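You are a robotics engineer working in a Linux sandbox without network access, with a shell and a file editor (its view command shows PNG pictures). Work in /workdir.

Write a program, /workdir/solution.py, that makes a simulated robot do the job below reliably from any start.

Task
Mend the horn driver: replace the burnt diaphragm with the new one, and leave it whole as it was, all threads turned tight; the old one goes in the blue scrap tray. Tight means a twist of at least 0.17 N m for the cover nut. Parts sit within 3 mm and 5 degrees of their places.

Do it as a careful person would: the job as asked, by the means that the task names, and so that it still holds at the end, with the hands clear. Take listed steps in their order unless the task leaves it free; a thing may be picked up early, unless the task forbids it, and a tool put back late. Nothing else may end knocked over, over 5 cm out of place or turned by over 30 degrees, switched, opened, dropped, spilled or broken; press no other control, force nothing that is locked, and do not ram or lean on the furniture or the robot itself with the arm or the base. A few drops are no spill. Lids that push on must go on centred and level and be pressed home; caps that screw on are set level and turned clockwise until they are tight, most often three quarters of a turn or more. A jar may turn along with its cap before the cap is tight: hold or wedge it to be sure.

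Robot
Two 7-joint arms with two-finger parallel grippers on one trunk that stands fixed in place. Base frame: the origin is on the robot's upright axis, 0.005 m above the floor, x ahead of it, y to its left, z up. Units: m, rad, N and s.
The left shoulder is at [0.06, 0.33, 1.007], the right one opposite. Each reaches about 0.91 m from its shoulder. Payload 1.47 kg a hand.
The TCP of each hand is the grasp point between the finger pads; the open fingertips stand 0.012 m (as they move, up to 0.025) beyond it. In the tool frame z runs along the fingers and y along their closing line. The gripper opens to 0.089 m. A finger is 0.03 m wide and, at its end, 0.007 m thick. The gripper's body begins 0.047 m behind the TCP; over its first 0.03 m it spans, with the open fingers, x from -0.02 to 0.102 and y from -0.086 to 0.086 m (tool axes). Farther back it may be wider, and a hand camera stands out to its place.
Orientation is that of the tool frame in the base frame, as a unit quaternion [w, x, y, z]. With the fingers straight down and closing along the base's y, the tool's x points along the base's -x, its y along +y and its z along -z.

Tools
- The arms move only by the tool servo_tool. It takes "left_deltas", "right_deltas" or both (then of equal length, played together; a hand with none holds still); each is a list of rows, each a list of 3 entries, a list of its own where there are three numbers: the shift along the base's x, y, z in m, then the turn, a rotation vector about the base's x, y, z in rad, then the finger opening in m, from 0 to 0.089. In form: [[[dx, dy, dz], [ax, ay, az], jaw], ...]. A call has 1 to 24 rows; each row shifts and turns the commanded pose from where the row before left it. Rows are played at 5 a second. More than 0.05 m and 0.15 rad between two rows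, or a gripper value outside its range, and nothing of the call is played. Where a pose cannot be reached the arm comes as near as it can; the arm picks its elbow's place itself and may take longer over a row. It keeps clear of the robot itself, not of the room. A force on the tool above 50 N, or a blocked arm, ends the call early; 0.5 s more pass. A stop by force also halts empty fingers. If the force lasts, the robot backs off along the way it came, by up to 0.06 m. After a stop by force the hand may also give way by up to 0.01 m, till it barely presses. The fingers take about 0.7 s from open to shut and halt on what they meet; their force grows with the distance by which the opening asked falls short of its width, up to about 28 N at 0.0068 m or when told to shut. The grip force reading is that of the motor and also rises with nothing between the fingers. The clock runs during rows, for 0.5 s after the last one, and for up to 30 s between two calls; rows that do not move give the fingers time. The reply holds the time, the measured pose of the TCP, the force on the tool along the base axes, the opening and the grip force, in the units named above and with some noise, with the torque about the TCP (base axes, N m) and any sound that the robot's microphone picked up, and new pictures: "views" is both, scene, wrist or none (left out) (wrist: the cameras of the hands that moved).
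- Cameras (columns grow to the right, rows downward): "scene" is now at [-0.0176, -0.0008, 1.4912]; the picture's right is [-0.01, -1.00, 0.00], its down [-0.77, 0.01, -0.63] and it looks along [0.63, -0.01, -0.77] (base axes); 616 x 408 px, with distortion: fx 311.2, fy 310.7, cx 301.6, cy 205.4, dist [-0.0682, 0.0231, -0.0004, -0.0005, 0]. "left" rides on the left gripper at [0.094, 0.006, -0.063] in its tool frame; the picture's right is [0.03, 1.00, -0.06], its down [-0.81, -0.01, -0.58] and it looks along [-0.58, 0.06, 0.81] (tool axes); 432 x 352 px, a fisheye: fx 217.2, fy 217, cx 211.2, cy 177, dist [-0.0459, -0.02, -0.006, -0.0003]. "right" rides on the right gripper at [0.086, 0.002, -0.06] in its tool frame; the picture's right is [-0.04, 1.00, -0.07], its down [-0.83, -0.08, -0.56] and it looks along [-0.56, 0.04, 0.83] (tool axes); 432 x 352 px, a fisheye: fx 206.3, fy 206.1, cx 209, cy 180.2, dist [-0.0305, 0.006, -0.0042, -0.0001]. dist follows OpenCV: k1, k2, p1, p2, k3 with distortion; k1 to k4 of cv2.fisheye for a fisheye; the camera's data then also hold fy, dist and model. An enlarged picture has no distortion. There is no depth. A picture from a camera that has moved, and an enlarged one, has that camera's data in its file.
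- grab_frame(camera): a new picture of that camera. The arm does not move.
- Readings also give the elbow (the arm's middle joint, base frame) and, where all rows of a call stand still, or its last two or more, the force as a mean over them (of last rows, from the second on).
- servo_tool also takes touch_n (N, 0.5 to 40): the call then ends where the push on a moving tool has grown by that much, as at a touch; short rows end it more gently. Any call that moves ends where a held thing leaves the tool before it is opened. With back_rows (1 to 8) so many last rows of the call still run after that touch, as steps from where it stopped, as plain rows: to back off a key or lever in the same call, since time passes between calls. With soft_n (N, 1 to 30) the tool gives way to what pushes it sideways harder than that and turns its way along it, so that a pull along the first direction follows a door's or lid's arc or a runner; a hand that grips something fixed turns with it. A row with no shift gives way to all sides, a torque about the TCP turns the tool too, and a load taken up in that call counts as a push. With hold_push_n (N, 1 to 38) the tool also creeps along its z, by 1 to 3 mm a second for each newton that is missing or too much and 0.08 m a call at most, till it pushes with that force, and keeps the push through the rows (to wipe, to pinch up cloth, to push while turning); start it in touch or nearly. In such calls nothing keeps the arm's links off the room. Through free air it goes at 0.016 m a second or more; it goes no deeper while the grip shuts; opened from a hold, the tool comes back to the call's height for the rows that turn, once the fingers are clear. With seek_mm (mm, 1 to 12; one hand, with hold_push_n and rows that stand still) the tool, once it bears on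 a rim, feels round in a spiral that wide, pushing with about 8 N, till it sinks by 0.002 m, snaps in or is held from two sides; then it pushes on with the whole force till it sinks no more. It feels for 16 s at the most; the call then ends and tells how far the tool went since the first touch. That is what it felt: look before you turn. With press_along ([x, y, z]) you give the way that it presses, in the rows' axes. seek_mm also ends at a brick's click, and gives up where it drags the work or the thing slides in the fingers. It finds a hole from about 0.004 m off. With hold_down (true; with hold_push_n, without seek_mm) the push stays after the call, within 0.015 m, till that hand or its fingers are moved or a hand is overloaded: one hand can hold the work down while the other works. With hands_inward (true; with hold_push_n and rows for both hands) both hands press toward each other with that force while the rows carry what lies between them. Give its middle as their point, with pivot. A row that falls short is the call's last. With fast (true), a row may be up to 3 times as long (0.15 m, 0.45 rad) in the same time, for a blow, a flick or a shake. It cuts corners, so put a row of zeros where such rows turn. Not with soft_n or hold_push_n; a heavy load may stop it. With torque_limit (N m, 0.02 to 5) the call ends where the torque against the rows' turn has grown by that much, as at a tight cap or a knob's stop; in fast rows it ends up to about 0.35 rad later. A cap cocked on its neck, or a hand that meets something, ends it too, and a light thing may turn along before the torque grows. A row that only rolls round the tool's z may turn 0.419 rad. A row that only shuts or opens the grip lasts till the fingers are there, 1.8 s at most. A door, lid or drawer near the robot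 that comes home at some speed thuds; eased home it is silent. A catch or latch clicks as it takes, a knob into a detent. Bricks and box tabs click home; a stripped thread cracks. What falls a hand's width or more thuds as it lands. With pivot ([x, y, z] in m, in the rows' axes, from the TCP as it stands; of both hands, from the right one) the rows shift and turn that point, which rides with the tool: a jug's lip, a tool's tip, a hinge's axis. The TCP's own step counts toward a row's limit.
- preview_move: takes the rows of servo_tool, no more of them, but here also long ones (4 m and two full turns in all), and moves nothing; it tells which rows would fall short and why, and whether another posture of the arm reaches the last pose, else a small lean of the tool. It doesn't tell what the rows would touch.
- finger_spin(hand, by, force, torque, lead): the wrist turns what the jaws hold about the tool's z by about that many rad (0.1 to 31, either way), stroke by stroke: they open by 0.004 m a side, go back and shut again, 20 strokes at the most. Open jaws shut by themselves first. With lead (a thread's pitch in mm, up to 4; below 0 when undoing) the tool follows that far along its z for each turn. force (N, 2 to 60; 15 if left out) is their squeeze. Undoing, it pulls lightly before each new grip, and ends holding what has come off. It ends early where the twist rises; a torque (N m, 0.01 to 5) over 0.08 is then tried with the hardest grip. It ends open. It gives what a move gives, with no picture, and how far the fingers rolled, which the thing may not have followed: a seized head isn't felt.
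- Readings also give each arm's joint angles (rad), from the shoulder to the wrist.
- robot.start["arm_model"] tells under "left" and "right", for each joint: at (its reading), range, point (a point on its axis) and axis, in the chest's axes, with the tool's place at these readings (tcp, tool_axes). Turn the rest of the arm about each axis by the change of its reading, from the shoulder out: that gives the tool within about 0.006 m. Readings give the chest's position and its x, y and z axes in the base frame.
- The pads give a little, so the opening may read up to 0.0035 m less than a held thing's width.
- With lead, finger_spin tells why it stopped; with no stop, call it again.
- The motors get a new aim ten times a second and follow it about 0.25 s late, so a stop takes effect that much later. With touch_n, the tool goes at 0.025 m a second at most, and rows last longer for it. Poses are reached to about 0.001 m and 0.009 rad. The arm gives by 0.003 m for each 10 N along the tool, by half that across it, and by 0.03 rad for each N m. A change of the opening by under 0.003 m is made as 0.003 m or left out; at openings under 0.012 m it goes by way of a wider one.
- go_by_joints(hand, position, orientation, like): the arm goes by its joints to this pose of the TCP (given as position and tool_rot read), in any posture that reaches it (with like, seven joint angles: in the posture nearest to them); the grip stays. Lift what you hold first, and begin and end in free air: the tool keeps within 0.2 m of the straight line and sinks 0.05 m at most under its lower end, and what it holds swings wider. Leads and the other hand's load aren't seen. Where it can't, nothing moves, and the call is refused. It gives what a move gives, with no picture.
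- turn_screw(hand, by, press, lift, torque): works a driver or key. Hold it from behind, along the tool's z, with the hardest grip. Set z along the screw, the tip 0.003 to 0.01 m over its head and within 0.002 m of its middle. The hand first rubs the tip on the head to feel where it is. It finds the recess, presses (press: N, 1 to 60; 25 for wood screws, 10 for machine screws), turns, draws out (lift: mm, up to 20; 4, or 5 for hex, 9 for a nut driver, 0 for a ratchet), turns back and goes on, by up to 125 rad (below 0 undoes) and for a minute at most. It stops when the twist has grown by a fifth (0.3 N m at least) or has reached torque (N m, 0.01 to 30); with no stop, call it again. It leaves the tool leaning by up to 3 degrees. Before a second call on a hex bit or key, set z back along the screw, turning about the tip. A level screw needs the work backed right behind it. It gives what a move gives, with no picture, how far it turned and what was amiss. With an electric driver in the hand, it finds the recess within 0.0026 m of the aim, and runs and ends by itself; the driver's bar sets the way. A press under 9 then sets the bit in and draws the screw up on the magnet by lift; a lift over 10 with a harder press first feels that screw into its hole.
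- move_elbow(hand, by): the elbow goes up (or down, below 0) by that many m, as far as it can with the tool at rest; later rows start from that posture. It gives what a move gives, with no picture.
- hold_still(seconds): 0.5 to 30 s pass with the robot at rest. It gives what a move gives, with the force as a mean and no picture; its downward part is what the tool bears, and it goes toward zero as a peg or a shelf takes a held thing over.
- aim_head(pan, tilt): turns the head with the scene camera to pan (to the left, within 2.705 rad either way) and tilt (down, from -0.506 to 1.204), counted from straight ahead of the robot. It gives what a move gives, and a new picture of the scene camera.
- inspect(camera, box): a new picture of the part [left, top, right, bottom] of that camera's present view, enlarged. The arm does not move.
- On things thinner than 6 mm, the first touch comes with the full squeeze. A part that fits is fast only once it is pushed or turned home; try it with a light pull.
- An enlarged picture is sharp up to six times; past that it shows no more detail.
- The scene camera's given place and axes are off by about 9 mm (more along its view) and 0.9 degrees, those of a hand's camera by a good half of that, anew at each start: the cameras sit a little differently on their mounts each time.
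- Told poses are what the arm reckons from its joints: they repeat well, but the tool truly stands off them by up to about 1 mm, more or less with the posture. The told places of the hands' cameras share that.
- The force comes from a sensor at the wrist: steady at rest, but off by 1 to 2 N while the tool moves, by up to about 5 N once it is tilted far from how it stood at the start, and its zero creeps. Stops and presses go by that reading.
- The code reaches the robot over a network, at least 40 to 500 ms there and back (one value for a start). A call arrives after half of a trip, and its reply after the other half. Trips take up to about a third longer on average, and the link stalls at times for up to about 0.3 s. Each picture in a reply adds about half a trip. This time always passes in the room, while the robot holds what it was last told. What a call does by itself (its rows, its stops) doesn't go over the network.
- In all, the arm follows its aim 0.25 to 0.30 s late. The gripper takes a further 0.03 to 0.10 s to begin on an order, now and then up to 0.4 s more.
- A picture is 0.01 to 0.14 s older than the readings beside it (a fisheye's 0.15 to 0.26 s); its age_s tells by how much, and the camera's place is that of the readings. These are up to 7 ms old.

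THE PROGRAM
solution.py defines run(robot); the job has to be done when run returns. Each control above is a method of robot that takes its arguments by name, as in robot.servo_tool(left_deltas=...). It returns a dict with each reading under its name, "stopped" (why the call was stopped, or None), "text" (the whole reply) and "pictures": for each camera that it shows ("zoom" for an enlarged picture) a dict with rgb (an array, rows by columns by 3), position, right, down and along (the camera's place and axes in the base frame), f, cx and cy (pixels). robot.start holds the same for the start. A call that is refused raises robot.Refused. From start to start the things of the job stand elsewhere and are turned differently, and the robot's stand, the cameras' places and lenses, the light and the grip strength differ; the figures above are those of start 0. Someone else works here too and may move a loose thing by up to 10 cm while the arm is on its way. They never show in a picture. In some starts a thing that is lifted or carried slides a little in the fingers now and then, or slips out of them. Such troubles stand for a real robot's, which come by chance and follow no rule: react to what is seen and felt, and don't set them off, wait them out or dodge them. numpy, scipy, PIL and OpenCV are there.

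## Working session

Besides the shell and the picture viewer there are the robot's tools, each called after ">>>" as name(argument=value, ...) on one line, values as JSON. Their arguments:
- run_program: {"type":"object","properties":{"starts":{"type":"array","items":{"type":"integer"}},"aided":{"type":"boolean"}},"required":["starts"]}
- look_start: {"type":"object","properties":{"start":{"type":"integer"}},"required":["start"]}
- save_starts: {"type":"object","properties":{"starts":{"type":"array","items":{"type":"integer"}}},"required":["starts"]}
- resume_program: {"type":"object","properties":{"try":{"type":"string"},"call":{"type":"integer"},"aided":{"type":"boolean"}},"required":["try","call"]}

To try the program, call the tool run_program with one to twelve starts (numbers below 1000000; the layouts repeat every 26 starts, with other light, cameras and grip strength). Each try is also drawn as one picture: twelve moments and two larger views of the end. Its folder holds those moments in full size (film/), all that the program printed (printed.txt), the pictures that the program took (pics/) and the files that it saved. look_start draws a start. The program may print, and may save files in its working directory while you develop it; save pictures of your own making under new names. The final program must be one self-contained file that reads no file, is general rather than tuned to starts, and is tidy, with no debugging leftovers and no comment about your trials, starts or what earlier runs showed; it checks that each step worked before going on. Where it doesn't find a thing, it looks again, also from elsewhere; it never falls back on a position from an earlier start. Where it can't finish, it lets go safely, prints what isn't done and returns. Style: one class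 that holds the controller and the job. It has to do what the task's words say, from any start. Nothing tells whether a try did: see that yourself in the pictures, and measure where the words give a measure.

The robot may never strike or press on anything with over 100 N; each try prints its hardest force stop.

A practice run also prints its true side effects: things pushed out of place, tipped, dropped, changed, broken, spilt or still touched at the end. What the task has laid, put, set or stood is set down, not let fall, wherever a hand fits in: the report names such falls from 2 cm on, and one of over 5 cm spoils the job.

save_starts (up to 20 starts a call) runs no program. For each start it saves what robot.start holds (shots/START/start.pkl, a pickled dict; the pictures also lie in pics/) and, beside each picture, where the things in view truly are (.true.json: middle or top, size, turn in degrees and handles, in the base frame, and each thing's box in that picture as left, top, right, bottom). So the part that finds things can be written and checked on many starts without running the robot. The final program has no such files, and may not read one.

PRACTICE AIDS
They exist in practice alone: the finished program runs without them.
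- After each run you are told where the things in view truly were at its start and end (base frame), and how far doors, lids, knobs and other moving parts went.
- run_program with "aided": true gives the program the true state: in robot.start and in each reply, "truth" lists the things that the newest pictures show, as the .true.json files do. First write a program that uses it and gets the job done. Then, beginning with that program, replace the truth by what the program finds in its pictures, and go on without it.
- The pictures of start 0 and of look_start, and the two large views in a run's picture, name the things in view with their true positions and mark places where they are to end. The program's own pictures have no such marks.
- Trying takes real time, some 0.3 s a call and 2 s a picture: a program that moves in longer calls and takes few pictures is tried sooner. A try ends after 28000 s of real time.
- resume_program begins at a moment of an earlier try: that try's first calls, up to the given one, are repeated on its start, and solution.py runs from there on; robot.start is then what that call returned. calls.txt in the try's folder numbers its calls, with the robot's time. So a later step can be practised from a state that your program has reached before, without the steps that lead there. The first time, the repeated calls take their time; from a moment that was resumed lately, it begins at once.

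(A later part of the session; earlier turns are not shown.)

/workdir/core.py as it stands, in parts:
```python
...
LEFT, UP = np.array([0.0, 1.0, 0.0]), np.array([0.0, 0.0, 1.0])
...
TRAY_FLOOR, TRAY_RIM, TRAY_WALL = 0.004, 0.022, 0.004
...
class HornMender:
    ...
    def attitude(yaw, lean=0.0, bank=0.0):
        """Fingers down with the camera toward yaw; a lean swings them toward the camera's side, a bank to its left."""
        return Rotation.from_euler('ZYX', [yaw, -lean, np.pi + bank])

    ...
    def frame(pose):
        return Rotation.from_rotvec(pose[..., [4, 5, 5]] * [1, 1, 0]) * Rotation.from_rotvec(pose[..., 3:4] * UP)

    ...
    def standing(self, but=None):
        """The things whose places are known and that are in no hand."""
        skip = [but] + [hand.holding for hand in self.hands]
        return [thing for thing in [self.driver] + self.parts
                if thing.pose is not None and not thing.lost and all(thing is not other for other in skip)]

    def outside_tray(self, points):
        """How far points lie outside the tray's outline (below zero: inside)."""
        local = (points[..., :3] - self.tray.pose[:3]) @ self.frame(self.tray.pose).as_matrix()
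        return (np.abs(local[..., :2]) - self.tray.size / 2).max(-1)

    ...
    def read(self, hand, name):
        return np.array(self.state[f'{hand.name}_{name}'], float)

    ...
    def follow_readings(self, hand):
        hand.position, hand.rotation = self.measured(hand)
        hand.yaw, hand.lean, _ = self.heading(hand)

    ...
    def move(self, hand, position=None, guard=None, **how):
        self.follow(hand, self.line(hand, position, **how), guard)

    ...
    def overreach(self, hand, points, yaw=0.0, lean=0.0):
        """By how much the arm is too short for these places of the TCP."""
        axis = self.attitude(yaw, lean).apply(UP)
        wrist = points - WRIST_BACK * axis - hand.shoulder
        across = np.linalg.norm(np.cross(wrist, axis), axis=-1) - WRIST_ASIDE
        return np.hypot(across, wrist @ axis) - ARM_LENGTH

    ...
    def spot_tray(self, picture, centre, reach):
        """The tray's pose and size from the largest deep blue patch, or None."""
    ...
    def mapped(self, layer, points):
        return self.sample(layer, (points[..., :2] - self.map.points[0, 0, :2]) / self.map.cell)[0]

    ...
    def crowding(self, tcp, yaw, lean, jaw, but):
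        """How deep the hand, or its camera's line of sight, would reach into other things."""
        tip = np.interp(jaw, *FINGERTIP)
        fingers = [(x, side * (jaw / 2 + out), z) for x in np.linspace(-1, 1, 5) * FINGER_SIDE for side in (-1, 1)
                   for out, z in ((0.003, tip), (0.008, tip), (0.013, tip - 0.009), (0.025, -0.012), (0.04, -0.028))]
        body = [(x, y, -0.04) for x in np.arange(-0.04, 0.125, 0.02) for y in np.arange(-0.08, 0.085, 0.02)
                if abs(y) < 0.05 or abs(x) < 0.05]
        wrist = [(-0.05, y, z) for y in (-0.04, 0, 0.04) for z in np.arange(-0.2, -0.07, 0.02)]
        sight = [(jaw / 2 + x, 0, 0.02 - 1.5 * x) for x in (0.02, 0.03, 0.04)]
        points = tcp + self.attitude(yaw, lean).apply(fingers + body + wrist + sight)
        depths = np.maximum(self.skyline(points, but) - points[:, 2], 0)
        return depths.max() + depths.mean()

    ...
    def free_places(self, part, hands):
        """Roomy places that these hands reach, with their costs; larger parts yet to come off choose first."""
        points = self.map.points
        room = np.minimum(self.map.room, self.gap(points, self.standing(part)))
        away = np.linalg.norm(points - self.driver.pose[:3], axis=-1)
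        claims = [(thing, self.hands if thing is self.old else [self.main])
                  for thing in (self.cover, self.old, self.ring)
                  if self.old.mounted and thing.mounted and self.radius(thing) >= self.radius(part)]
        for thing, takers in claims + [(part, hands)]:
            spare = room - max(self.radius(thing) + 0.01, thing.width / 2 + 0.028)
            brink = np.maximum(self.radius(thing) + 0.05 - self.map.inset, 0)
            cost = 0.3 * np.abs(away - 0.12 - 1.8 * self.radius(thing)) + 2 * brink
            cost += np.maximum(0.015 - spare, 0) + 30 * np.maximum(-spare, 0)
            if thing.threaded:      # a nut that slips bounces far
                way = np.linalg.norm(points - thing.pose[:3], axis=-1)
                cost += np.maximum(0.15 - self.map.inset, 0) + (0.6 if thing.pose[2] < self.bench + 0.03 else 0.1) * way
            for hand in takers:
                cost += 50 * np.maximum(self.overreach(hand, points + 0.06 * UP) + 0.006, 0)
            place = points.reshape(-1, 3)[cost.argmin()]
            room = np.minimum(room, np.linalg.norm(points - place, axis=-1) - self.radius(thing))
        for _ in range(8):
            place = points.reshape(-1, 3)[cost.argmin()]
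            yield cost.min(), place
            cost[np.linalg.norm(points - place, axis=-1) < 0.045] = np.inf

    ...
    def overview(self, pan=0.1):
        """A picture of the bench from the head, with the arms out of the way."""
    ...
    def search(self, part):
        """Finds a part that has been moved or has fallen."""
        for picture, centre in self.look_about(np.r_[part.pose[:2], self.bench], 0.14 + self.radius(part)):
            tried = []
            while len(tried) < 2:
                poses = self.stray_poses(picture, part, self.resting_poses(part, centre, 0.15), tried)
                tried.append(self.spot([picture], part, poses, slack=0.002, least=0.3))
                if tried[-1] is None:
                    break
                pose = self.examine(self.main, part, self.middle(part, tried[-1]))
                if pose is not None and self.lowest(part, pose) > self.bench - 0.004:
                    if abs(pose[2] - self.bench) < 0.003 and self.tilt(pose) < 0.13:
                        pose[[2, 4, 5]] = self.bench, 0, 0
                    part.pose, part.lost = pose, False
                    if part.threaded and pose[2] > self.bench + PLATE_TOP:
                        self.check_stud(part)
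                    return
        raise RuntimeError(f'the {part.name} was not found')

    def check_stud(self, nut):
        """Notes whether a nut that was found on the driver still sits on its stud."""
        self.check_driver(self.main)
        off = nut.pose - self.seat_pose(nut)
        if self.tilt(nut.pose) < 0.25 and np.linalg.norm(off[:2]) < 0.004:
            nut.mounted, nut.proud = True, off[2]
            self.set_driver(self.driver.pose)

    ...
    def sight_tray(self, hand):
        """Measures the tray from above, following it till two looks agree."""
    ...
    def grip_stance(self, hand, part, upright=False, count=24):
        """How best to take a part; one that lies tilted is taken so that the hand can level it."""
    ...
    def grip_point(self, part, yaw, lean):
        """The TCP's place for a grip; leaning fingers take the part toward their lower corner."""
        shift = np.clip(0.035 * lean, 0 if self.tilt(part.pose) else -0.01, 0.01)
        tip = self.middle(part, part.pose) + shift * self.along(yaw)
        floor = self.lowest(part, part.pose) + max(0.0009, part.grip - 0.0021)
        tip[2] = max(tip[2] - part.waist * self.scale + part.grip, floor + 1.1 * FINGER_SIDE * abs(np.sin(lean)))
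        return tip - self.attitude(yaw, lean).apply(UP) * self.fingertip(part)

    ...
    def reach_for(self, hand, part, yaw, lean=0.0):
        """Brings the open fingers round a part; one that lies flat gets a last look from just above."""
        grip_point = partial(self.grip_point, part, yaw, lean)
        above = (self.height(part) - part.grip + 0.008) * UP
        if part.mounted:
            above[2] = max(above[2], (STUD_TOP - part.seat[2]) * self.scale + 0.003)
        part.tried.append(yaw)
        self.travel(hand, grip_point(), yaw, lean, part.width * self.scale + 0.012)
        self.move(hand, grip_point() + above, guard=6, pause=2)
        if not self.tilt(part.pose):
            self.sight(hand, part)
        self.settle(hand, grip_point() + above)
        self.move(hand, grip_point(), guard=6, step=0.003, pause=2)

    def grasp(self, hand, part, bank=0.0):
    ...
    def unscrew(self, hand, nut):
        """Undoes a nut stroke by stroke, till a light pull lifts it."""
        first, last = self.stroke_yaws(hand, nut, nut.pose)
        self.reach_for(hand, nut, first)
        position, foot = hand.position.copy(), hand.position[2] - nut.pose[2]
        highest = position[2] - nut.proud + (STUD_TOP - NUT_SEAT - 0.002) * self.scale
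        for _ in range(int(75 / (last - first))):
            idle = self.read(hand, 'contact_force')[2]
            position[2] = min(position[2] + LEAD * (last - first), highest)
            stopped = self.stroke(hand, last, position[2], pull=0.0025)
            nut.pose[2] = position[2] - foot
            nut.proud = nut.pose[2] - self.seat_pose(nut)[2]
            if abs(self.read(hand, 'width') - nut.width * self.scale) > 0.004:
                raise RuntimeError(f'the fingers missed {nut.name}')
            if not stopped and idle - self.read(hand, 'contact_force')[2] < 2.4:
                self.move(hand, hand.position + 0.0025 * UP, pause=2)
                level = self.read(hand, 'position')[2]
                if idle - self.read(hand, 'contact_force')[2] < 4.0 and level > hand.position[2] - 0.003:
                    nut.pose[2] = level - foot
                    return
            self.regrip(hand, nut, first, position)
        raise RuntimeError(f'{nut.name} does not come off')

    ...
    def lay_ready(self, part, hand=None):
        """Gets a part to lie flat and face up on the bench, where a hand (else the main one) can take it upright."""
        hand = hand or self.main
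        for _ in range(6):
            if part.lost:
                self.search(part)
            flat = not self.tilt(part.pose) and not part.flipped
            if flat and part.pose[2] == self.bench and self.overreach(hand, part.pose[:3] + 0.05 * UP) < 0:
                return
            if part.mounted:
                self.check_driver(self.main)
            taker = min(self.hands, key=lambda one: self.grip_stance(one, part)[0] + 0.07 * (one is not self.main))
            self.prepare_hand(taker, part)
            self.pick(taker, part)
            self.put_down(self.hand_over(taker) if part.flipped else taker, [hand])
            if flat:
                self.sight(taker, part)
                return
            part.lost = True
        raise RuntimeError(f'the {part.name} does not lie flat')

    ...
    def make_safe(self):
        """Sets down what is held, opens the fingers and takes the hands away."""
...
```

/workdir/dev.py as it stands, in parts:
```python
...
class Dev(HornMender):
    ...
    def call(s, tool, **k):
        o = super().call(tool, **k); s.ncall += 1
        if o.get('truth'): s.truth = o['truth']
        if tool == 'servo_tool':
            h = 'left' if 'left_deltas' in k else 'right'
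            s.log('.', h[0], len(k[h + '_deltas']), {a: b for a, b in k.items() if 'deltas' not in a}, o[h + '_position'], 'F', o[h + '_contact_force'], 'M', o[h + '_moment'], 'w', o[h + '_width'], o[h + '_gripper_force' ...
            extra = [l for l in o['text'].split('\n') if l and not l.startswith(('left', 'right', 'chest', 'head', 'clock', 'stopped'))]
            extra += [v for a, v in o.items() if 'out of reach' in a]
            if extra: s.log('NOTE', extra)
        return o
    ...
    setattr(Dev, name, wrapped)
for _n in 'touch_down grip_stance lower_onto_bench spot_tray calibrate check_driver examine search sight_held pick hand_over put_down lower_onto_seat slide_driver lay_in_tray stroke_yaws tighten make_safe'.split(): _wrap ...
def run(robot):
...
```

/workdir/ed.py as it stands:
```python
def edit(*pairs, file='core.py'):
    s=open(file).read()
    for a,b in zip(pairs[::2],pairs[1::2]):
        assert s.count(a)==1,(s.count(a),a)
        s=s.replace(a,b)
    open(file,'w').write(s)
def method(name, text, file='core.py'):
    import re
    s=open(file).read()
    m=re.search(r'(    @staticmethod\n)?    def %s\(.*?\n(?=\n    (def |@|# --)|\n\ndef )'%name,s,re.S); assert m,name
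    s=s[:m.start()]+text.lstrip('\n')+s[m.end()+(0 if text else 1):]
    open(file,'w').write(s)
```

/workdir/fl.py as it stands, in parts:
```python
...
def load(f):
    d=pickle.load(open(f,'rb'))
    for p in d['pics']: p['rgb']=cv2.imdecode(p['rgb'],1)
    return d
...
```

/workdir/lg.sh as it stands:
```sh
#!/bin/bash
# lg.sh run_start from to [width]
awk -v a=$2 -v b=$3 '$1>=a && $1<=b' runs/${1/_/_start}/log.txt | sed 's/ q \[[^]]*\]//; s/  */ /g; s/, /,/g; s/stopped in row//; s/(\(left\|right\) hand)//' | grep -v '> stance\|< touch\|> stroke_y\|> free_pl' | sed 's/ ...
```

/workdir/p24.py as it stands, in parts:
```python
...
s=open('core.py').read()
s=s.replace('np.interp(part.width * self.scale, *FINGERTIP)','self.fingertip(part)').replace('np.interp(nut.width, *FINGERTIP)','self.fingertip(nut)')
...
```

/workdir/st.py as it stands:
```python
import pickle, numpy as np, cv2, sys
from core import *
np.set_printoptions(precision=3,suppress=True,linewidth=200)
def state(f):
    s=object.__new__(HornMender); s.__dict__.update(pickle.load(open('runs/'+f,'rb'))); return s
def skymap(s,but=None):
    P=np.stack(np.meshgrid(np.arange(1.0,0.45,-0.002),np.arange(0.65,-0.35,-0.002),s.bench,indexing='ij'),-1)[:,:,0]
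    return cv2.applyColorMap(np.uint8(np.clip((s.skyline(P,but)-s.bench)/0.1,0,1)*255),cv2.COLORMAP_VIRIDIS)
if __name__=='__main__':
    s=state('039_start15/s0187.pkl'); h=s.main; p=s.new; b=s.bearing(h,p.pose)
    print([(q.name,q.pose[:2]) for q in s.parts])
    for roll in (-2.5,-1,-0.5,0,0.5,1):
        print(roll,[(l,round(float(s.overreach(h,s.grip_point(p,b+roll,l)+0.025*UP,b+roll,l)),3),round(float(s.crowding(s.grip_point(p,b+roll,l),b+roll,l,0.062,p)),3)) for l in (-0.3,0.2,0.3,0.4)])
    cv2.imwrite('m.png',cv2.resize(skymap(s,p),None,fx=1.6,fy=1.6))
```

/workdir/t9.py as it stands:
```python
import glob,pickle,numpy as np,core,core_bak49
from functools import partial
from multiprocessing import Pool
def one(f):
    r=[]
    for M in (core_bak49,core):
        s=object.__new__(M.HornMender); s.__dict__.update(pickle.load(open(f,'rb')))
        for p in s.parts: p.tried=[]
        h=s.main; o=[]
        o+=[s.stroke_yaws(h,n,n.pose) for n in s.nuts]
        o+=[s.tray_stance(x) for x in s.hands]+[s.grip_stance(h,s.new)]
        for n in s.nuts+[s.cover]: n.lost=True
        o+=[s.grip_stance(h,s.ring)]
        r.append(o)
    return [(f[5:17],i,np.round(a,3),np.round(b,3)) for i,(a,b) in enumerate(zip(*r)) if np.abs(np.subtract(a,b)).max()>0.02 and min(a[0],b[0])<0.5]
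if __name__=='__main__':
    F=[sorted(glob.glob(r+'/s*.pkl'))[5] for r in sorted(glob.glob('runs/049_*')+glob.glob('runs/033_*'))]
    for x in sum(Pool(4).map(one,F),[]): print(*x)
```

View /workdir/m.png

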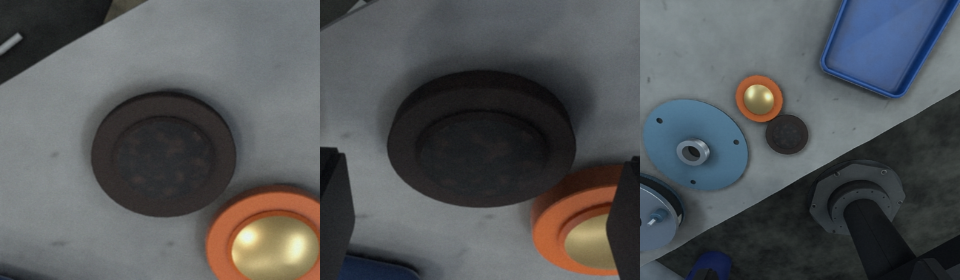

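```bash
cd /workdir && cat > p29.py <<'EOF'
from ed import *
method('skyline', '''
    def skyline(self, points, but, in_tray):
        """The level of the highest thing under each point; loose parts get a sloping skirt for safety."""
        level = self.bench + self.mapped(self.map.height, points)
        outside = self.outside_tray(points)
        level = np.maximum(level, self.bench + TRAY_RIM * ((outside < 0.012) & ~(in_tray & (outside < -TRAY_WALL))))
        for thing in self.standing(but):
            tubes, skirt = thing.tubes * self.scale, 1e-6 if thing.mounted or thing is self.driver else 0.012
            tops = thing.pose[:3] + self.frame(thing.pose).apply(tubes[:, [0, 1, 3]])
            for top, radius in zip(tops, tubes[:, 4]):
                beside = np.linalg.norm(points[..., :2] - top[:2], axis=-1) - radius - 0.003
                level = np.maximum(level, np.interp(beside, [0, skirt], [top[2], self.bench]))
        return level
''')
edit('''        depths = np.maximum(self.skyline(points, but) - points[:, 2], 0)
''','''        in_tray = self.outside_tray(tcp + self.attitude(yaw, lean).apply(tip * UP)) < -0.005
        depths = np.maximum(self.skyline(points, but, in_tray) - points[:, 2], 0)
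''',
'''        self.move(hand, grip_point(), guard=6, step=0.003, pause=2)
''','''        idle = self.read(hand, 'contact_force')[2]
        self.move(hand, grip_point(), guard=6, step=0.003, pause=2)
        if self.read(hand, 'contact_force')[2] > idle + 2 and self.read(hand, 'position')[2] > grip_point()[2] + 0.002:
            raise RuntimeError(f'something beside the {part.name} is under the fingers')
''',
'''                cost += np.maximum(0.15 - self.map.inset, 0) + (0.6 if thing.pose[2] < self.bench + 0.03 else 0.1) * way
''','''                cost += np.maximum(0.15 - self.map.inset, 0) + (0.6 if thing.pose[2] < self.bench + 0.03 else 0.1) * way
                cost += np.maximum(0.07 - self.outside_tray(points), 0)
''',
'''                        self.check_stud(part)
''','''                        self.check_stud(part)
                    elif part.threaded and self.outside_tray(pose) < 0.06:
                        self.tray = self.spot_tray(self.overview(), self.tray.pose, 0.22) or self.tray
''')
edit("'touch_down grip_stance ","'touch_down reach_for ","l.startswith(('left',","l.startswith(('stops so far', 'left',",file='dev.py')
edit("s.skyline(P,but)","s.skyline(P,but,True)",file='st.py')
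EOF
python3 p29.py; awk 'length>120' core.py; sed -i 's/core_bak49/core_bak50/g; s/runs\/033_/runs\/050_/' t9.py; python3 t9.py | cut -c1-100
cat core.py dev.py > solution.py && cat >> solution.py <<EOF
RESUME=('050_start105/$(ls runs/050_start105 | grep '^s0' | awk '{n=substr($1,2,4)+0; if(n<=316) f=$1} END{print f}')','tighten nut 1','''
for h in s.hands: s.follow_readings(h)
s.nuts[0].lost=True; s.nuts[0].pose[:2]=s.main.position[:2]
s.make_safe()
''')
STOP_AFTER='tighten nut 2'
EOF
./lg.sh 050_105 640 707 140 | grep "fit#\|SETB" | cut -c1-140
```

```text
 645 1500.0 fit#132 sight_held nut 3 (0,1,2,4,5) [0.6772 0.2965 0.8392 0.0429 0.005 0.0135] score 0.68 err [ 0.2 -1.5 1.2] tilt 0
 645 1500.0 fit#133 sight_held nut 3 (0,1) [0.6772 0.2965 0.8394 0.0429 0. 0. ] score 0.67 err [ 0.2 -1.5 1.4] tilt 0
 707 1581.9 SETBACK lower_onto_seat RuntimeError('the nut 3 does not go onto its seat')
```

>>> resume_program(try="050_start105", call=316, aided=true)

```text
start 105: the program ran to its end; ended at 1166 s after 171 calls; force stops 0; side effects: none; picture: runs/051_start105/film.png
truly, at the start (base frame, m): horn driver magnet middle [0.718, 0.341, 0.791], turned -91.0 degrees; new diaphragm middle [0.757, 0.23, 0.76], turned 172.0 degrees; throat cover middle [0.717, 0.341, 0.825], turned -91.0 degrees; cover nut middle [0.77, 0.34, 0.827], turned -91.0 degrees; cover nut middle [0.692, 0.387, 0.827], turned -91.0 degrees; cover nut middle [0.691, 0.296, 0.827], turned 77.0 degrees; blue scrap tray top [0.78, 0.076, 0.757], turned -84.0 degrees; blue scrap tray middle [0.78, 0.076, 0.764], turned -84.0 degrees
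truly, at the end (base frame, m): horn driver magnet middle [0.704, 0.342, 0.791], turned -90.0 degrees; new diaphragm middle [0.705, 0.342, 0.804], turned -153.0 degrees; throat cover middle [0.705, 0.342, 0.825], turned -90.0 degrees; cover nut middle [0.753, 0.14, 0.761], turned 29.0 degrees; cover nut middle [0.674, 0.131, 0.761], turned 82.0 degrees; cover nut middle [0.63, 0.415, 0.761], turned -109.0 degrees; burnt diaphragm middle [0.777, 0.072, 0.764], turned -83.0 degrees; blue scrap tray top [0.781, 0.073, 0.757], turned -83.0 degrees
truly, parts that move: supply volts knob turns from -135 (shut) to 135 (open) degrees: -135 at the start, -135 to -135 on the way, -135 at the end; supply power switch turns from -11 (shut) to 11 (open) degrees: -11 at the start, -11 to -11 on the way, -11 at the end
20 770.9 reach_for ("stopped in row 7 (left hand): the force on the tool changed by as muc
41 821.8 reach_for ("stopped in row 4 (left hand): the force on the tool changed by as muc
61 874.9 reach_for ("stopped in row 8 (left hand): the force on the tool changed by as muc
82 929.4 reach_for ("stopped in row 4 (left hand): the force on the tool changed by as muc
103 986.5 reach_for ("stopped in row 4 (left hand): the force on the tool changed by as mu
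123 1039.9 reach_for ("stopped in row 8 (left hand): the force on the tool changed by as m
144 1096.7 reach_for ("stopped in row 6 (left hand): the force on the tool changed by as m
166 1155.4 reach_for ('something beside the nut 1 is under the fingers')
Not done: tighten nut 1, tighten nut 2, tighten nut 3, put the driver back in its place, see that the burnt diaphragm is
```

```bash
cd /workdir && ./lg.sh 051_105 0 170 130 | grep "> reach_for\|touch_n': 6.*force on\|< spot_tray" | sed 's/: the force on.*//; s/namespace//; s/array//g' | head -12; python3 - <<'EOF'
import pickle,cv2,numpy as np
d=pickle.load(open('/workdir/runs/051_start105/f002.pkl','rb')); print(d['who'],d['pose'].round(4))
I=[cv2.resize(cv2.imdecode(p['rgb'],1)[...,::-1],(320,280)) for p in d['pics']+pickle.load(open('/workdir/runs/051_start105/f001.pkl','rb'))['pics']]
cv2.imwrite('/workdir/m.png',np.hstack(I))
EOF
```

```text
 14 754.5 < spot_tray (pose=([0.7712,0.0811,0.7533,0.0997,0. ,0. ]),size=([0.0997,0.1063]))
 14 754.5 > reach_for left nut 1 1.735 -0.35
 20 770.9 . l 10 {'touch_n': 6} [0.7517,0.147,0.7962] F [-0.2,0.1,0.8] w 0.0328 0.3  7 
 35 806.9 < spot_tray (pose=([0.7708,0.0805,0.7533,0.0997,0. ,0. ]),size=([0.0987,0.1065]))
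 35 806.9 > reach_for left nut 1 -0.651 1.0
 41 821.8 . l 10 {'touch_n': 6} [0.7444,0.1458,0.8022] F [-0.1,0.7,1.2] w 0.0328 0.0  4 
 56 860.0 < spot_tray (pose=([0.7694,0.0787,0.7533,0.1244,0. ,0. ]),size=([0.0995,0.1054]))
 56 860.0 > reach_for left nut 1 -1.4476 0.5
 61 874.9 . l 10 {'touch_n': 6} [0.7531,0.1418,0.7959] F [-0.4,0.5,0.4] w 0.0333 0.5  8 
 76 914.8 < spot_tray (pose=([0.7707,0.0786,0.7533,0.1283,0. ,0. ]),size=([0.1 ,0.106]))
 76 914.8 > reach_for left nut 1 -0.0822 1.0
 82 929.4 . l 10 {'touch_n': 6} [0.7424,0.1398,0.8023] F [0.5,0.7,0.8] w 0.0333 0.0  4 
examine [ 0.7529  0.139   0.7704 -0.5165  3.1284 -0.3064]
```

View /workdir/m.png

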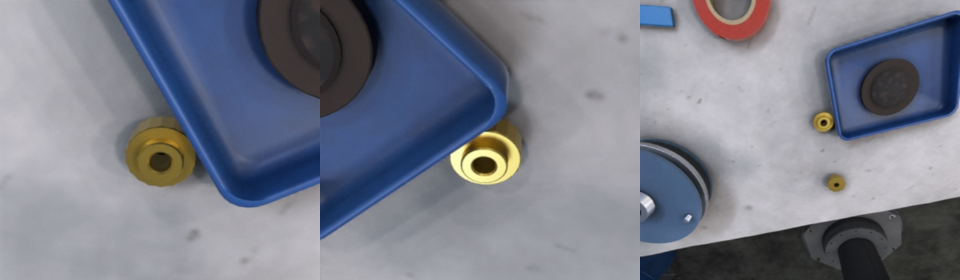

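```bash
cd /workdir && cat > p30.py <<'EOF'
from ed import *
edit('''        level = np.maximum(level, self.bench + TRAY_RIM * ((outside < 0.012) & ~(in_tray & (outside < -TRAY_WALL))))
''','''        wall = (outside > -TRAY_WALL) & (outside < 0.012) if in_tray else np.clip(1 - outside / 0.012, 0, 1.5)
        level = np.maximum(level, self.bench + TRAY_RIM * wall)
''',
'''"""The level of the highest thing under each point; loose parts get a sloping skirt for safety."""''',
'''"""The level of the highest thing under each point; light things get a sloping skirt for safety.

        The tray counts as solid unless the fingers are in it."""''',
'''                        self.tray = self.spot_tray(self.overview(), self.tray.pose, 0.22) or self.tray
''','''                        self.sight_tray(self.main)
''',
'''np.clip(0.035 * lean, 0 if''','''np.clip((0.1 if part.threaded else 0.035) * lean, 0 if''',
'''            if flat and part.pose[2] == self.bench and self.overreach(hand, part.pose[:3] + 0.05 * UP) < 0:
                return
''','''            if (flat and part.pose[2] == self.bench and self.overreach(hand, part.pose[:3] + 0.05 * UP) < 0
                    and self.grip_stance(hand, part, upright=True)[0] < 0.08):
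                return
''')
EOF
python3 p30.py; awk 'length>120' core.py; python3 t9.py | cut -c1-100
tail -6 solution.py > res.txt; cat core.py dev.py res.txt > solution.py
```

```text
049_start75/ 5 [ 0.004 -2.322  0.   ] [ 2.00e-03 -2.06e+00  0.00e+00]
050_start107 5 [ 0.072 -3.082 -0.2  ] [ 0.061 -0.464  0.15 ]
```

>>> resume_program(try="050_start105", call=316, aided=true)

```text
start 105: the program ran to its end; ended at 1065 s after 137 calls; force stops 0; side effects: none; picture: runs/052_start105/film.png
truly, at the start (base frame, m): horn driver magnet middle [0.718, 0.341, 0.791], turned -91.0 degrees; new diaphragm middle [0.757, 0.23, 0.76], turned 172.0 degrees; throat cover middle [0.717, 0.341, 0.825], turned -91.0 degrees; cover nut middle [0.77, 0.34, 0.827], turned -91.0 degrees; cover nut middle [0.692, 0.387, 0.827], turned -91.0 degrees; cover nut middle [0.691, 0.296, 0.827], turned 77.0 degrees; blue scrap tray top [0.78, 0.076, 0.757], turned -84.0 degrees; blue scrap tray middle [0.78, 0.076, 0.764], turned -84.0 degrees
truly, at the end (base frame, m): horn driver magnet middle [0.705, 0.342, 0.791], turned -90.0 degrees; throat cover middle [0.705, 0.342, 0.825], turned -90.0 degrees; cover nut middle [0.757, 0.342, 0.827], turned 87.0 degrees; cover nut middle [0.674, 0.131, 0.761], turned 82.0 degrees; cover nut middle [0.63, 0.415, 0.761], turned -109.0 degrees; burnt diaphragm middle [0.778, 0.071, 0.764], turned -82.0 degrees; blue scrap tray top [0.783, 0.067, 0.757], turned -81.0 degrees
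Not done: tighten nut 2, tighten nut 3, put the driver back in its place, see that the burnt diaphragm is still in the t
```

```bash
cd /workdir && cp core.py core_bak52.py; ./lg.sh 050_105 625 760 130 | grep "check_driver magnet\|sight_held nut 3 (0,1) " | cut -c1-130; awk '$1>=645 && $1<=760' runs/050_start105/log.txt | grep "< touch_down" | awk '{printf "%.1f ", $NF*1000}'; echo; awk '$1>=645 && $1<=760' runs/050_start105/log.txt | grep -B1 "< touch_down" | grep -o "} \[[^]]*\]" | tr -d '} ' | tr '\n' ' '
```

```text
 633 1477.5 fit#129 check_driver magnet (0,1,3) [0.7035 0.3416 0.7533 0.0047 0. 0. ] score 0.79 err [-0.5 -1.4 1.3] tilt 0
 645 1500.0 fit#133 sight_held nut 3 (0,1) [0.6772 0.2965 0.8394 0.0429 0. 0. ] score 0.67 err [ 0.2 -1.5 1.4] tilt 0
 727 1630.2 fit#137 check_driver magnet (0,1,3) [ 0.7026 0.3421 0.7533 -0.0207 0. 0. ] score 0.82 err [-0.4 0.1 1.3] tilt 0
 740 1659.6 fit#141 sight_held nut 3 (0,1) [ 0.6751 0.2976 0.8399 -3.3703 0. 0. ] score 0.76 err [ 1.1 -1.4 0.9] tilt 0
8.6 8.8 14.6 13.7 13.2 9.1 10.5 9.2 13.9 15.0 15.0 15.0 15.0 9.6 9.5 4.4 11.1 11.1 10.9 5.3 
[0.6777,0.2957,0.8567] [0.677,0.296,0.8569] [0.678,0.2967,0.8627] [0.6782,0.2967,0.8618] [0.6778,0.2956,0.8613] [0.677,0.296,0.8572] [0.6766,0.296,0.8586] [0.6766,0.2962,0.8573] [0.6771,0.2973,0.862] [0.6787,0.2974,0.8631] [0.6795,0.2965,0.8631] [0.6789,0.2946,0.8631] [0.6771,0.2937,0.8631] [0.6763,0.296,0.8577] [0.676,0.2961,0.8576] [0.75,0.2101,0.7858] [0.6752,0.2978,0.8601] [0.6748,0.2982,0.8601] [0.6757,0.2987,0.8599] [0.6762,0.2961,0.8543] 
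```

```bash
cd /workdir && ls && wc -l core.py && cmp core.py core_bak52.py && sed -n 1,330p core.py
```

```text
armdata.py
base.py
cal.py
col.py
col2.pkl
col2.py
col3.py
col4.py
col5.py
colst.pkl
colst.py
core.py
core_bak16.py
core_bak17.py
core_bak25.py
core_bak26.py
core_bak27.py
core_bak28.py
core_bak31.py
core_bak33.py
core_bak38.py
core_bak47.py
core_bak49.py
core_bak50.py
core_bak52.py
dev.py
dims.py
dims2.py
ed.py
exp1.py
exp2.py
fb.py
fb2.py
fb3.py
fl.py
fl2.py
kin.py
lay1.pkl
lay10.pkl
lay11.pkl
lay12.pkl
lay2.pkl
lay3.pkl
lay4.pkl
lay5.pkl
lay6.pkl
lay7.pkl
lay8.pkl
lay9.pkl
lg.sh
m.png
mont.py
off.py
p1.py
p10.py
p11.py
p12.py
p13.py
p14.py
p15.py
p16.py
p17.py
p18.py
p19.py
p2.py
p20.py
p21.py
p22.py
p23.py
p24.py
p25.py
p26.py
p27.py
p28.py
p29.py
p3.py
p30.py
p4.py
p5.py
p6.py
p7.py
p8.py
p9.py
park.py
park2.py
pics
pk.py
res.txt
runs
sc.py
shots
show.sh
solution.py
st.py
start0
t.py
t2.py
t3.py
t4.py
t5.py
t6.py
t7.py
t8.py
t9.py
tab.py
tq.py
tw.sh
vis.py
1462 core.py
"""Mends a horn driver: opens it, scraps the burnt diaphragm, fits the new one and closes it.

Every part is described by a few upright tubes. Their outlines are fitted to the edges in the
pictures, which gives a pose: [x, y, z of the foot, yaw, tilt about x, tilt about y].
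A step that finds something amiss raises RuntimeError and is tried again from a safe state.
"""
from functools import partial
from types import SimpleNamespace

import cv2
import numpy as np
from scipy import ndimage
from scipy.optimize import least_squares
from scipy.spatial.transform import Rotation

LEFT, UP = np.array([0.0, 1.0, 0.0]), np.array([0.0, 0.0, 1.0])

# Shapes at nominal size, as tubes: x, y, bottom, top, outer radius, inner radius.
STUDS = [(0.0517 * np.cos(a), 0.0517 * np.sin(a)) for a in np.radians([0, 120, 240])]
PLATE_TOP, RING_SEAT, POST_TOP, NUT_SEAT, STUD_TOP = 0.044, 0.053, 0.0598, 0.0658, 0.077
MAGNET = ([(0, 0, 0.0342, PLATE_TOP, 0.0627, 0)]
          + [(x, y, PLATE_TOP, POST_TOP, 0.0075, 0) for x, y in STUDS]
          + [(x, y, POST_TOP, STUD_TOP - 0.0008, 0.0028, 0) for x, y in STUDS])
COVER = ([(0, 0, 0, 0.006, 0.063, 0), (0, 0, 0.006, 0.025, 0.0165, 0), (0, 0, 0.025, 0.025, 0, 0.0103)]
         + [(x, y, 0.006, 0.006, 0, 0.0035) for x, y in STUDS])
NUT = [(0, 0, 0.0047, 0.016, 0.0102, 0), (0, 0, 0, 0.0047, 0.0063, 0), (0, 0, 0, 0.016, 0, 0.0031)]
RING = [(0, 0, 0.0009, 0.0065, 0.0258, 0.0185)]
DIAPHRAGM = [(0, 0, 0.0009, 0.0086, 0.0255, 0), (0, 0, 0.0086, 0.0104, 0.0176, 0)]
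TRAY_FLOOR, TRAY_RIM, TRAY_WALL = 0.004, 0.022, 0.004

# Edges that tell the faces of a flat part apart, as radius and height: one of its top, one of its underside.
RING_FACES = [(0.0168, 0.0071), (0.0198, 0.0071)]
DIAPHRAGM_FACES = [(0.0164, 0.0124), (0.016, 0.0026)]

# How a fallen part can lie: tilt about x, tilt about y, rise of its middle.
LEVEL = [(0, 0, 0)]
TOPPLED = [(np.pi, 0, -0.005)] + [(tilt * np.cos(a), tilt * np.sin(a), 0)
                                  for tilt in (0.94, np.pi / 2) for a in np.radians(np.arange(0, 360, 12))]
SLANTED = [(x / 10, y / 10, 0) for x in range(-6, 7) for y in range(-6, 7) if np.hypot(x, y) < 6.5]

# Colours, from the logarithms of red / green, blue / green and brightness against the bench.
COLOURS = {
    'brass': lambda red, blue, light: (blue < -0.36) & (red > -0.12) & (red < 0.4),
    'brass or glare': lambda red, blue, light: (blue < -0.17) & (red > -0.12) & (red < 0.4) | (light > 0.05),
    'orange': lambda red, blue, light: (red > 0.25) & (blue < -0.25 * red),
    'blue': lambda red, blue, light: blue - red > 0.1,
    'deep blue': lambda red, blue, light: (blue - red > 0.5) & (blue > 0.28),
    'cream': lambda red, blue, light: (np.hypot(red, blue) < 0.22) & (light > -0.9),
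    'dark': lambda red, blue, light: (light < -0.5) & (blue - red < 0.12) & (red < 0.35),
}

USUAL_BENCH = 0.76      # only aims the first looks; the height is then measured
TRAVEL = 0.14           # height of the TCP over the bench between places
REST = np.array([0.36, 0.57, 1.08])
REST_JOINTS = [-0.64, -0.32, 0.0, 2.04, 0.0, 1.42, 0.9]
MEETING = np.array([0.62, 0.0, 0.2])    # where the hands pass a part, with its height over the bench
ROLL = 2.5              # the hand's turn to either side of pointing its camera away from the shoulder
LEANS = np.arange(-7, 21) / 20      # within these the hand's body stays clear of the bench
WRIST_BACK, WRIST_ASIDE, ARM_LENGTH = 0.247, 0.076, 0.636
FINGERTIP = ([0, 0.021, 0.033, 0.052, 0.07, 0.089], [0.0244, 0.0253, 0.0246, 0.0225, 0.0188, 0.0123])
FINGER_SIDE = 0.015
LEAD = 0.001 / (2 * np.pi)
TIGHT, TIGHT_AIM = 0.20, 0.26


class HornMender:
    """The controller of both arms, its eyes, and the job."""

    def __init__(self, robot):
        self.robot = robot
        self.state = dict(robot.start)
        self.hands = [self.new_hand('left', 1), self.new_hand('right', -1)]
        self.main = self.hands[0]
        self.head = SimpleNamespace(name='scene', pan=None, lens=None, fix=np.zeros(6), white=None)
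        self.bench, self.scale = USUAL_BENCH, 1.0
        self.map = self.tray = self.home = None
        self.driver = self.new_part('driver', MAGNET)
        self.cover = self.new_part('cover', COVER, 'blue', 0.028, 0.033, 0.0095, (0, 0, POST_TOP))
        self.ring = self.new_part('spacer ring', RING, 'cream', 0.022, 0.052, 0.0018, (0, 0, RING_SEAT))
        self.old = self.new_part('burnt diaphragm', DIAPHRAGM, 'dark', 0.022, 0.052, 0.0018, (0, 0, PLATE_TOP))
        self.new = self.new_part('new diaphragm', DIAPHRAGM, 'orange', 0.022, 0.052, 0.0018, (0, 0, PLATE_TOP))
        self.nuts = [self.new_part(f'nut {i + 1}', NUT, 'brass or glare', 0.007, 0.021, 0.003, (x, y, NUT_SEAT))
                     for i, (x, y) in enumerate(STUDS)]
        self.ring.faces, self.new.faces = RING_FACES, DIAPHRAGM_FACES
        self.parts = [*self.nuts, self.cover, self.ring, self.old, self.new]
        for part in self.parts:
            part.mounted = part is not self.new

    def new_hand(self, name, side):
        hand = SimpleNamespace(name=name, side=side, shoulder=np.array([0.06, 0.33 * side, 1.007]),
                               jaw=0.089, holding=None, resting=True, calibrated=False,
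                               lens=self.state['pictures'][name], fix=np.zeros(6), white=None)
        self.follow_readings(hand)
        hand.lens_pose = hand.position, hand.rotation
        return hand

    @staticmethod
    def new_part(name, tubes, colour=None, face=0.0, width=0.0, grip=0.0, seat=(0, 0, 0)):
        """face: a radius that shows the colour; grip: the fingertips' height over the foot."""
        gripped = min(tubes, key=lambda tube: abs(2 * tube[4] - width))
        return SimpleNamespace(name=name, tubes=np.array(tubes), colour=colour, face=face, width=width, grip=grip,
                               waist=np.mean(gripped[2:4]), seat=np.array(seat), threaded=tubes is NUT,
                               faces=[], pose=None, mounted=False, proud=0.0, lost=False, flipped=False, tried=[],
                               offset=0.024 * UP, hold=Rotation.from_rotvec([np.pi, 0, 0]), grip_yaw=0.0, bias=0.0)

    # ------------------------------------------------------------------ geometry

    @staticmethod
    def wrap(angle, period=2 * np.pi):
        return (angle + period / 2) % period - period / 2

    @staticmethod
    def attitude(yaw, lean=0.0, bank=0.0):
        """Fingers down with the camera toward yaw; a lean swings them toward the camera's side, a bank to its left."""
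        return Rotation.from_euler('ZYX', [yaw, -lean, np.pi + bank])

    @staticmethod
    def frame(pose):
        return Rotation.from_rotvec(pose[..., [4, 5, 5]] * [1, 1, 0]) * Rotation.from_rotvec(pose[..., 3:4] * UP)

    @staticmethod
    def pose_of(position, rotation):
        yaw = 2 * np.arctan2(*rotation.as_quat()[2:])
        return np.r_[position, yaw, (rotation * Rotation.from_rotvec(-yaw * UP)).as_rotvec()[:2]]

    @staticmethod
    def tilt(pose):
        return np.hypot(pose[4], pose[5])

    @staticmethod
    def along(yaw):
        return np.array([np.cos(yaw), np.sin(yaw), 0.0])

    @staticmethod
    def circle(radius, count):
        angles = np.linspace(0, 2 * np.pi, count, endpoint=False)
        return radius * np.c_[np.cos(angles), np.sin(angles), np.zeros(count)]

    @staticmethod
    def around(pose, reach, step, rises=(0,), turns=(0,)):
        """A grid of poses about the given one."""
        line = np.arange(-reach, reach + step / 2, step)
        return pose + np.stack(np.meshgrid(line, line, rises, turns, 0, 0), -1).reshape(-1, 6)

    @staticmethod
    def bearing(hand, point):
        return np.arctan2(point[1] - hand.shoulder[1], point[0] - hand.shoulder[0])

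    def height(self, part):
        return part.tubes[:, 3].max() * self.scale

    def radius(self, part):
        return part.tubes[0, 4] * self.scale

    def fingertip(self, part):
        """How far the fingertips stand beyond the TCP when they hold a part."""
        return np.interp(part.width * self.scale, *FINGERTIP)

    def middle(self, part, poses):
        """The middle of the tube by which a part is gripped."""
        return poses[..., :3] + self.frame(poses).apply(part.waist * self.scale * UP)

    def lowest(self, part, pose):
        tubes, tilt = part.tubes * self.scale, self.tilt(pose)
        return pose[2] + np.min(tubes[:, 2:4] * np.cos(tilt) - tubes[:, 4:5] * abs(np.sin(tilt)))

    def tipped(self, part, poses, postures):
        """Every pose in every posture, tipped about the part's middle."""
        groups = []
        for *tilt, rise in postures:
            groups.append(poses + np.r_[0, 0, 0, 0, tilt])
            groups[-1][:, :3] += self.middle(part, poses) - self.middle(part, groups[-1]) + rise * UP
        return np.vstack(groups)

    def seat_pose(self, part):
        return self.driver.pose + np.r_[self.frame(self.driver.pose).apply(part.seat * self.scale), 0, 0, 0]

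    def set_driver(self, pose):
        self.driver.pose = pose
        for part in self.parts:
            if part.mounted:
                part.pose = self.seat_pose(part)
                part.pose[2] += part.proud

    def assembly(self):
        """The tubes of the driver with all that is mounted on it."""
        return np.vstack([self.driver.tubes] + [part.tubes + np.r_[part.seat, part.seat[2], 0, 0]
                                                for part in self.parts if part.mounted])

    def standing(self, but=None):
        """The things whose places are known and that are in no hand."""
        skip = [but] + [hand.holding for hand in self.hands]
        return [thing for thing in [self.driver] + self.parts
                if thing.pose is not None and not thing.lost and all(thing is not other for other in skip)]

    def outside_tray(self, points):
        """How far points lie outside the tray's outline (below zero: inside)."""
        local = (points[..., :3] - self.tray.pose[:3]) @ self.frame(self.tray.pose).as_matrix()
        return (np.abs(local[..., :2]) - self.tray.size / 2).max(-1)

    # ------------------------------------------------------------------ moving

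    def call(self, tool, **arguments):
        reply = getattr(self.robot, tool)(**arguments)
        self.state.update(reply)
        return reply

    def read(self, hand, name):
        return np.array(self.state[f'{hand.name}_{name}'], float)

    def measured(self, hand):
        return self.read(hand, 'position'), Rotation.from_quat(np.roll(self.read(hand, 'tool_rot'), -1))

    def heading(self, hand):
        """The yaw, lean and bank of the commanded pose."""
        (yaw, pitch, roll), bearing = hand.rotation.as_euler('ZYX'), self.bearing(hand, hand.position)
        return bearing + self.wrap(yaw - bearing), -pitch, self.wrap(roll - np.pi)

    def follow_readings(self, hand):
        hand.position, hand.rotation = self.measured(hand)
        hand.yaw, hand.lean, _ = self.heading(hand)

    def play(self, hand, path, **options):
        """Runs through waypoints [x, y, z, yaw, lean, bank, jaw]; returns why it was stopped, or None."""
        for first in range(0, len(path), 24):
            origin, attitude, rows = hand.position, hand.rotation, []
            for *position, hand.yaw, hand.lean, bank, hand.jaw in path[first:first + 24]:
                shift = np.round(position - hand.position, 4)
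                turn = np.round((self.attitude(hand.yaw, hand.lean, bank) * hand.rotation.inv()).as_rotvec(), 3)
                hand.position, hand.rotation = hand.position + shift, Rotation.from_rotvec(turn) * hand.rotation
                rows.append([shift.tolist(), turn.tolist(), float(hand.jaw)])
            reply = self.call('servo_tool', **{f'{hand.name}_deltas': rows}, **options)
            stopped, way = reply['stopped'], hand.position - origin
            if stopped:
                if "row's line" in stopped and way.any() and (hand.rotation * attitude.inv()).magnitude() < 0.01:
                    hand.position = origin + way * (way @ (self.read(hand, 'position') - origin)) / (way @ way)
                else:
                    self.follow_readings(hand)
                return stopped
            position, rotation = self.measured(hand)
            astray = max(np.linalg.norm(position - hand.position) / 0.02,
                         (rotation * hand.rotation.inv()).magnitude() / 0.12) > 1
            if astray or any('out of reach' in reading for reading in reply):
                self.follow_readings(hand)
            if astray:
                raise RuntimeError(f'the {hand.name} arm fell short of its goal')
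        return None

    def line(self, hand, position=None, yaw=None, lean=None, bank=0.0, jaw=None, step=0.04, turn=0.13, pause=0):
        """Waypoints along a straight line; what is None stays as it is."""
        start = np.r_[hand.position, self.heading(hand), hand.jaw if jaw is None else jaw]
        goal = np.r_[hand.position if position is None else position, hand.yaw if yaw is None else yaw,
                     hand.lean if lean is None else lean, bank, start[6]]
        way = goal - start
        count = int(np.ceil(max(np.linalg.norm(way[:3]) / step, (np.hypot(*way[3:5]) + abs(way[5])) / turn, 1)))
        return [start + way * k / count for k in range(1, count + 1)] + [goal] * pause

    def follow(self, hand, path, guard=None):
        """A path through free air; with a guard it stops at a push of that many newtons."""
        stopped = self.play(hand, path, **({'touch_n': guard} if guard else {}))
        self.check_hold(hand)
        if stopped:
            raise RuntimeError(stopped)

    def move(self, hand, position=None, guard=None, **how):
        self.follow(hand, self.line(hand, position, **how), guard)

    def settle(self, hand, position):
        """A short move that is corrected till the readings agree with it."""
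        for _ in range(5):
            self.move(hand, position, pause=2)
            error = self.read(hand, 'position') - position
            if np.linalg.norm(error[:2]) < 0.0006 and abs(error[2]) < 0.0008:
                return
            hand.position = hand.position + np.clip(0.7 * error, -0.003, 0.003)

    def touch_down(self, hand, level, force=3.0):
        """Feels down to a little under a TCP level; returns how far over it the hand met something."""
        goal = np.r_[hand.position[:2], level - 0.005]
        step = max(0.001, (hand.position[2] - goal[2]) / 21)
        stopped = self.play(hand, self.line(hand, goal, step=step, pause=2), touch_n=force)
        self.check_hold(hand)
        if not stopped:
            raise RuntimeError('nothing was felt under the hand')
        return self.read(hand, 'position')[2] - level

    def overreach(self, hand, points, yaw=0.0, lean=0.0):
        """By how much the arm is too short for these places of the TCP."""
        axis = self.attitude(yaw, lean).apply(UP)
        wrist = points - WRIST_BACK * axis - hand.shoulder
        across = np.linalg.norm(np.cross(wrist, axis), axis=-1) - WRIST_ASIDE
        return np.hypot(across, wrist @ axis) - ARM_LENGTH

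    def within_reach(self, hand, point, yaw, lean):
        """The nearest reachable place on the way from a point toward the shoulder."""
        places = point - np.arange(0, 0.4, 0.002)[:, None] * self.along(self.bearing(hand, point))
        return places[np.argmax(self.overreach(hand, places, yaw, lean) < 0.003)]

    def rise(self, hand):
        if hand.position[2] < self.bench + TRAVEL - 0.005:
            self.move(hand, self.within_reach(hand, np.r_[hand.position[:2], self.bench + TRAVEL], hand.yaw, hand.lean))

    def travel(self, hand, point, yaw, lean=0.0, jaw=None, height=TRAVEL):
        """Goes over everything on the bench to above a point, with the other hand out of the way."""
        for other in self.hands:
            if other is not hand:
                self.rest(other)
        self.unfold(hand, point, yaw)
        self.rise(hand)
        goal = self.within_reach(hand, np.r_[point[:2], self.bench + height], yaw, lean)
        path = self.line(hand, goal, yaw, lean, jaw=jaw, step=0.035, pause=2)
        self.follow(hand, [np.r_[self.within_reach(hand, point[:3], *point[3:5]), point[3:]] for point in path])

    def ready_point(self, hand, point):
        """A place in free air on the way to a point."""
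        return hand.shoulder + 0.54 * self.along(self.bearing(hand, point))

    def swing(self, hand, position, yaw, joints):
        """Goes by the joints, into a posture that leaves the wrist room to roll both ways."""
        self.call('go_by_joints', hand=hand.name, position=position.tolist(), like=[float(q) for q in joints],
                  orientation=np.roll(self.attitude(yaw).as_quat(), 1).tolist())
        self.follow_readings(hand)
        hand.lean = 0.0

    def rest(self, hand):
        if not hand.resting:
            self.rise(hand)
            self.move(hand, self.ready_point(hand, hand.position), lean=0.0)
            self.fold(hand)
```

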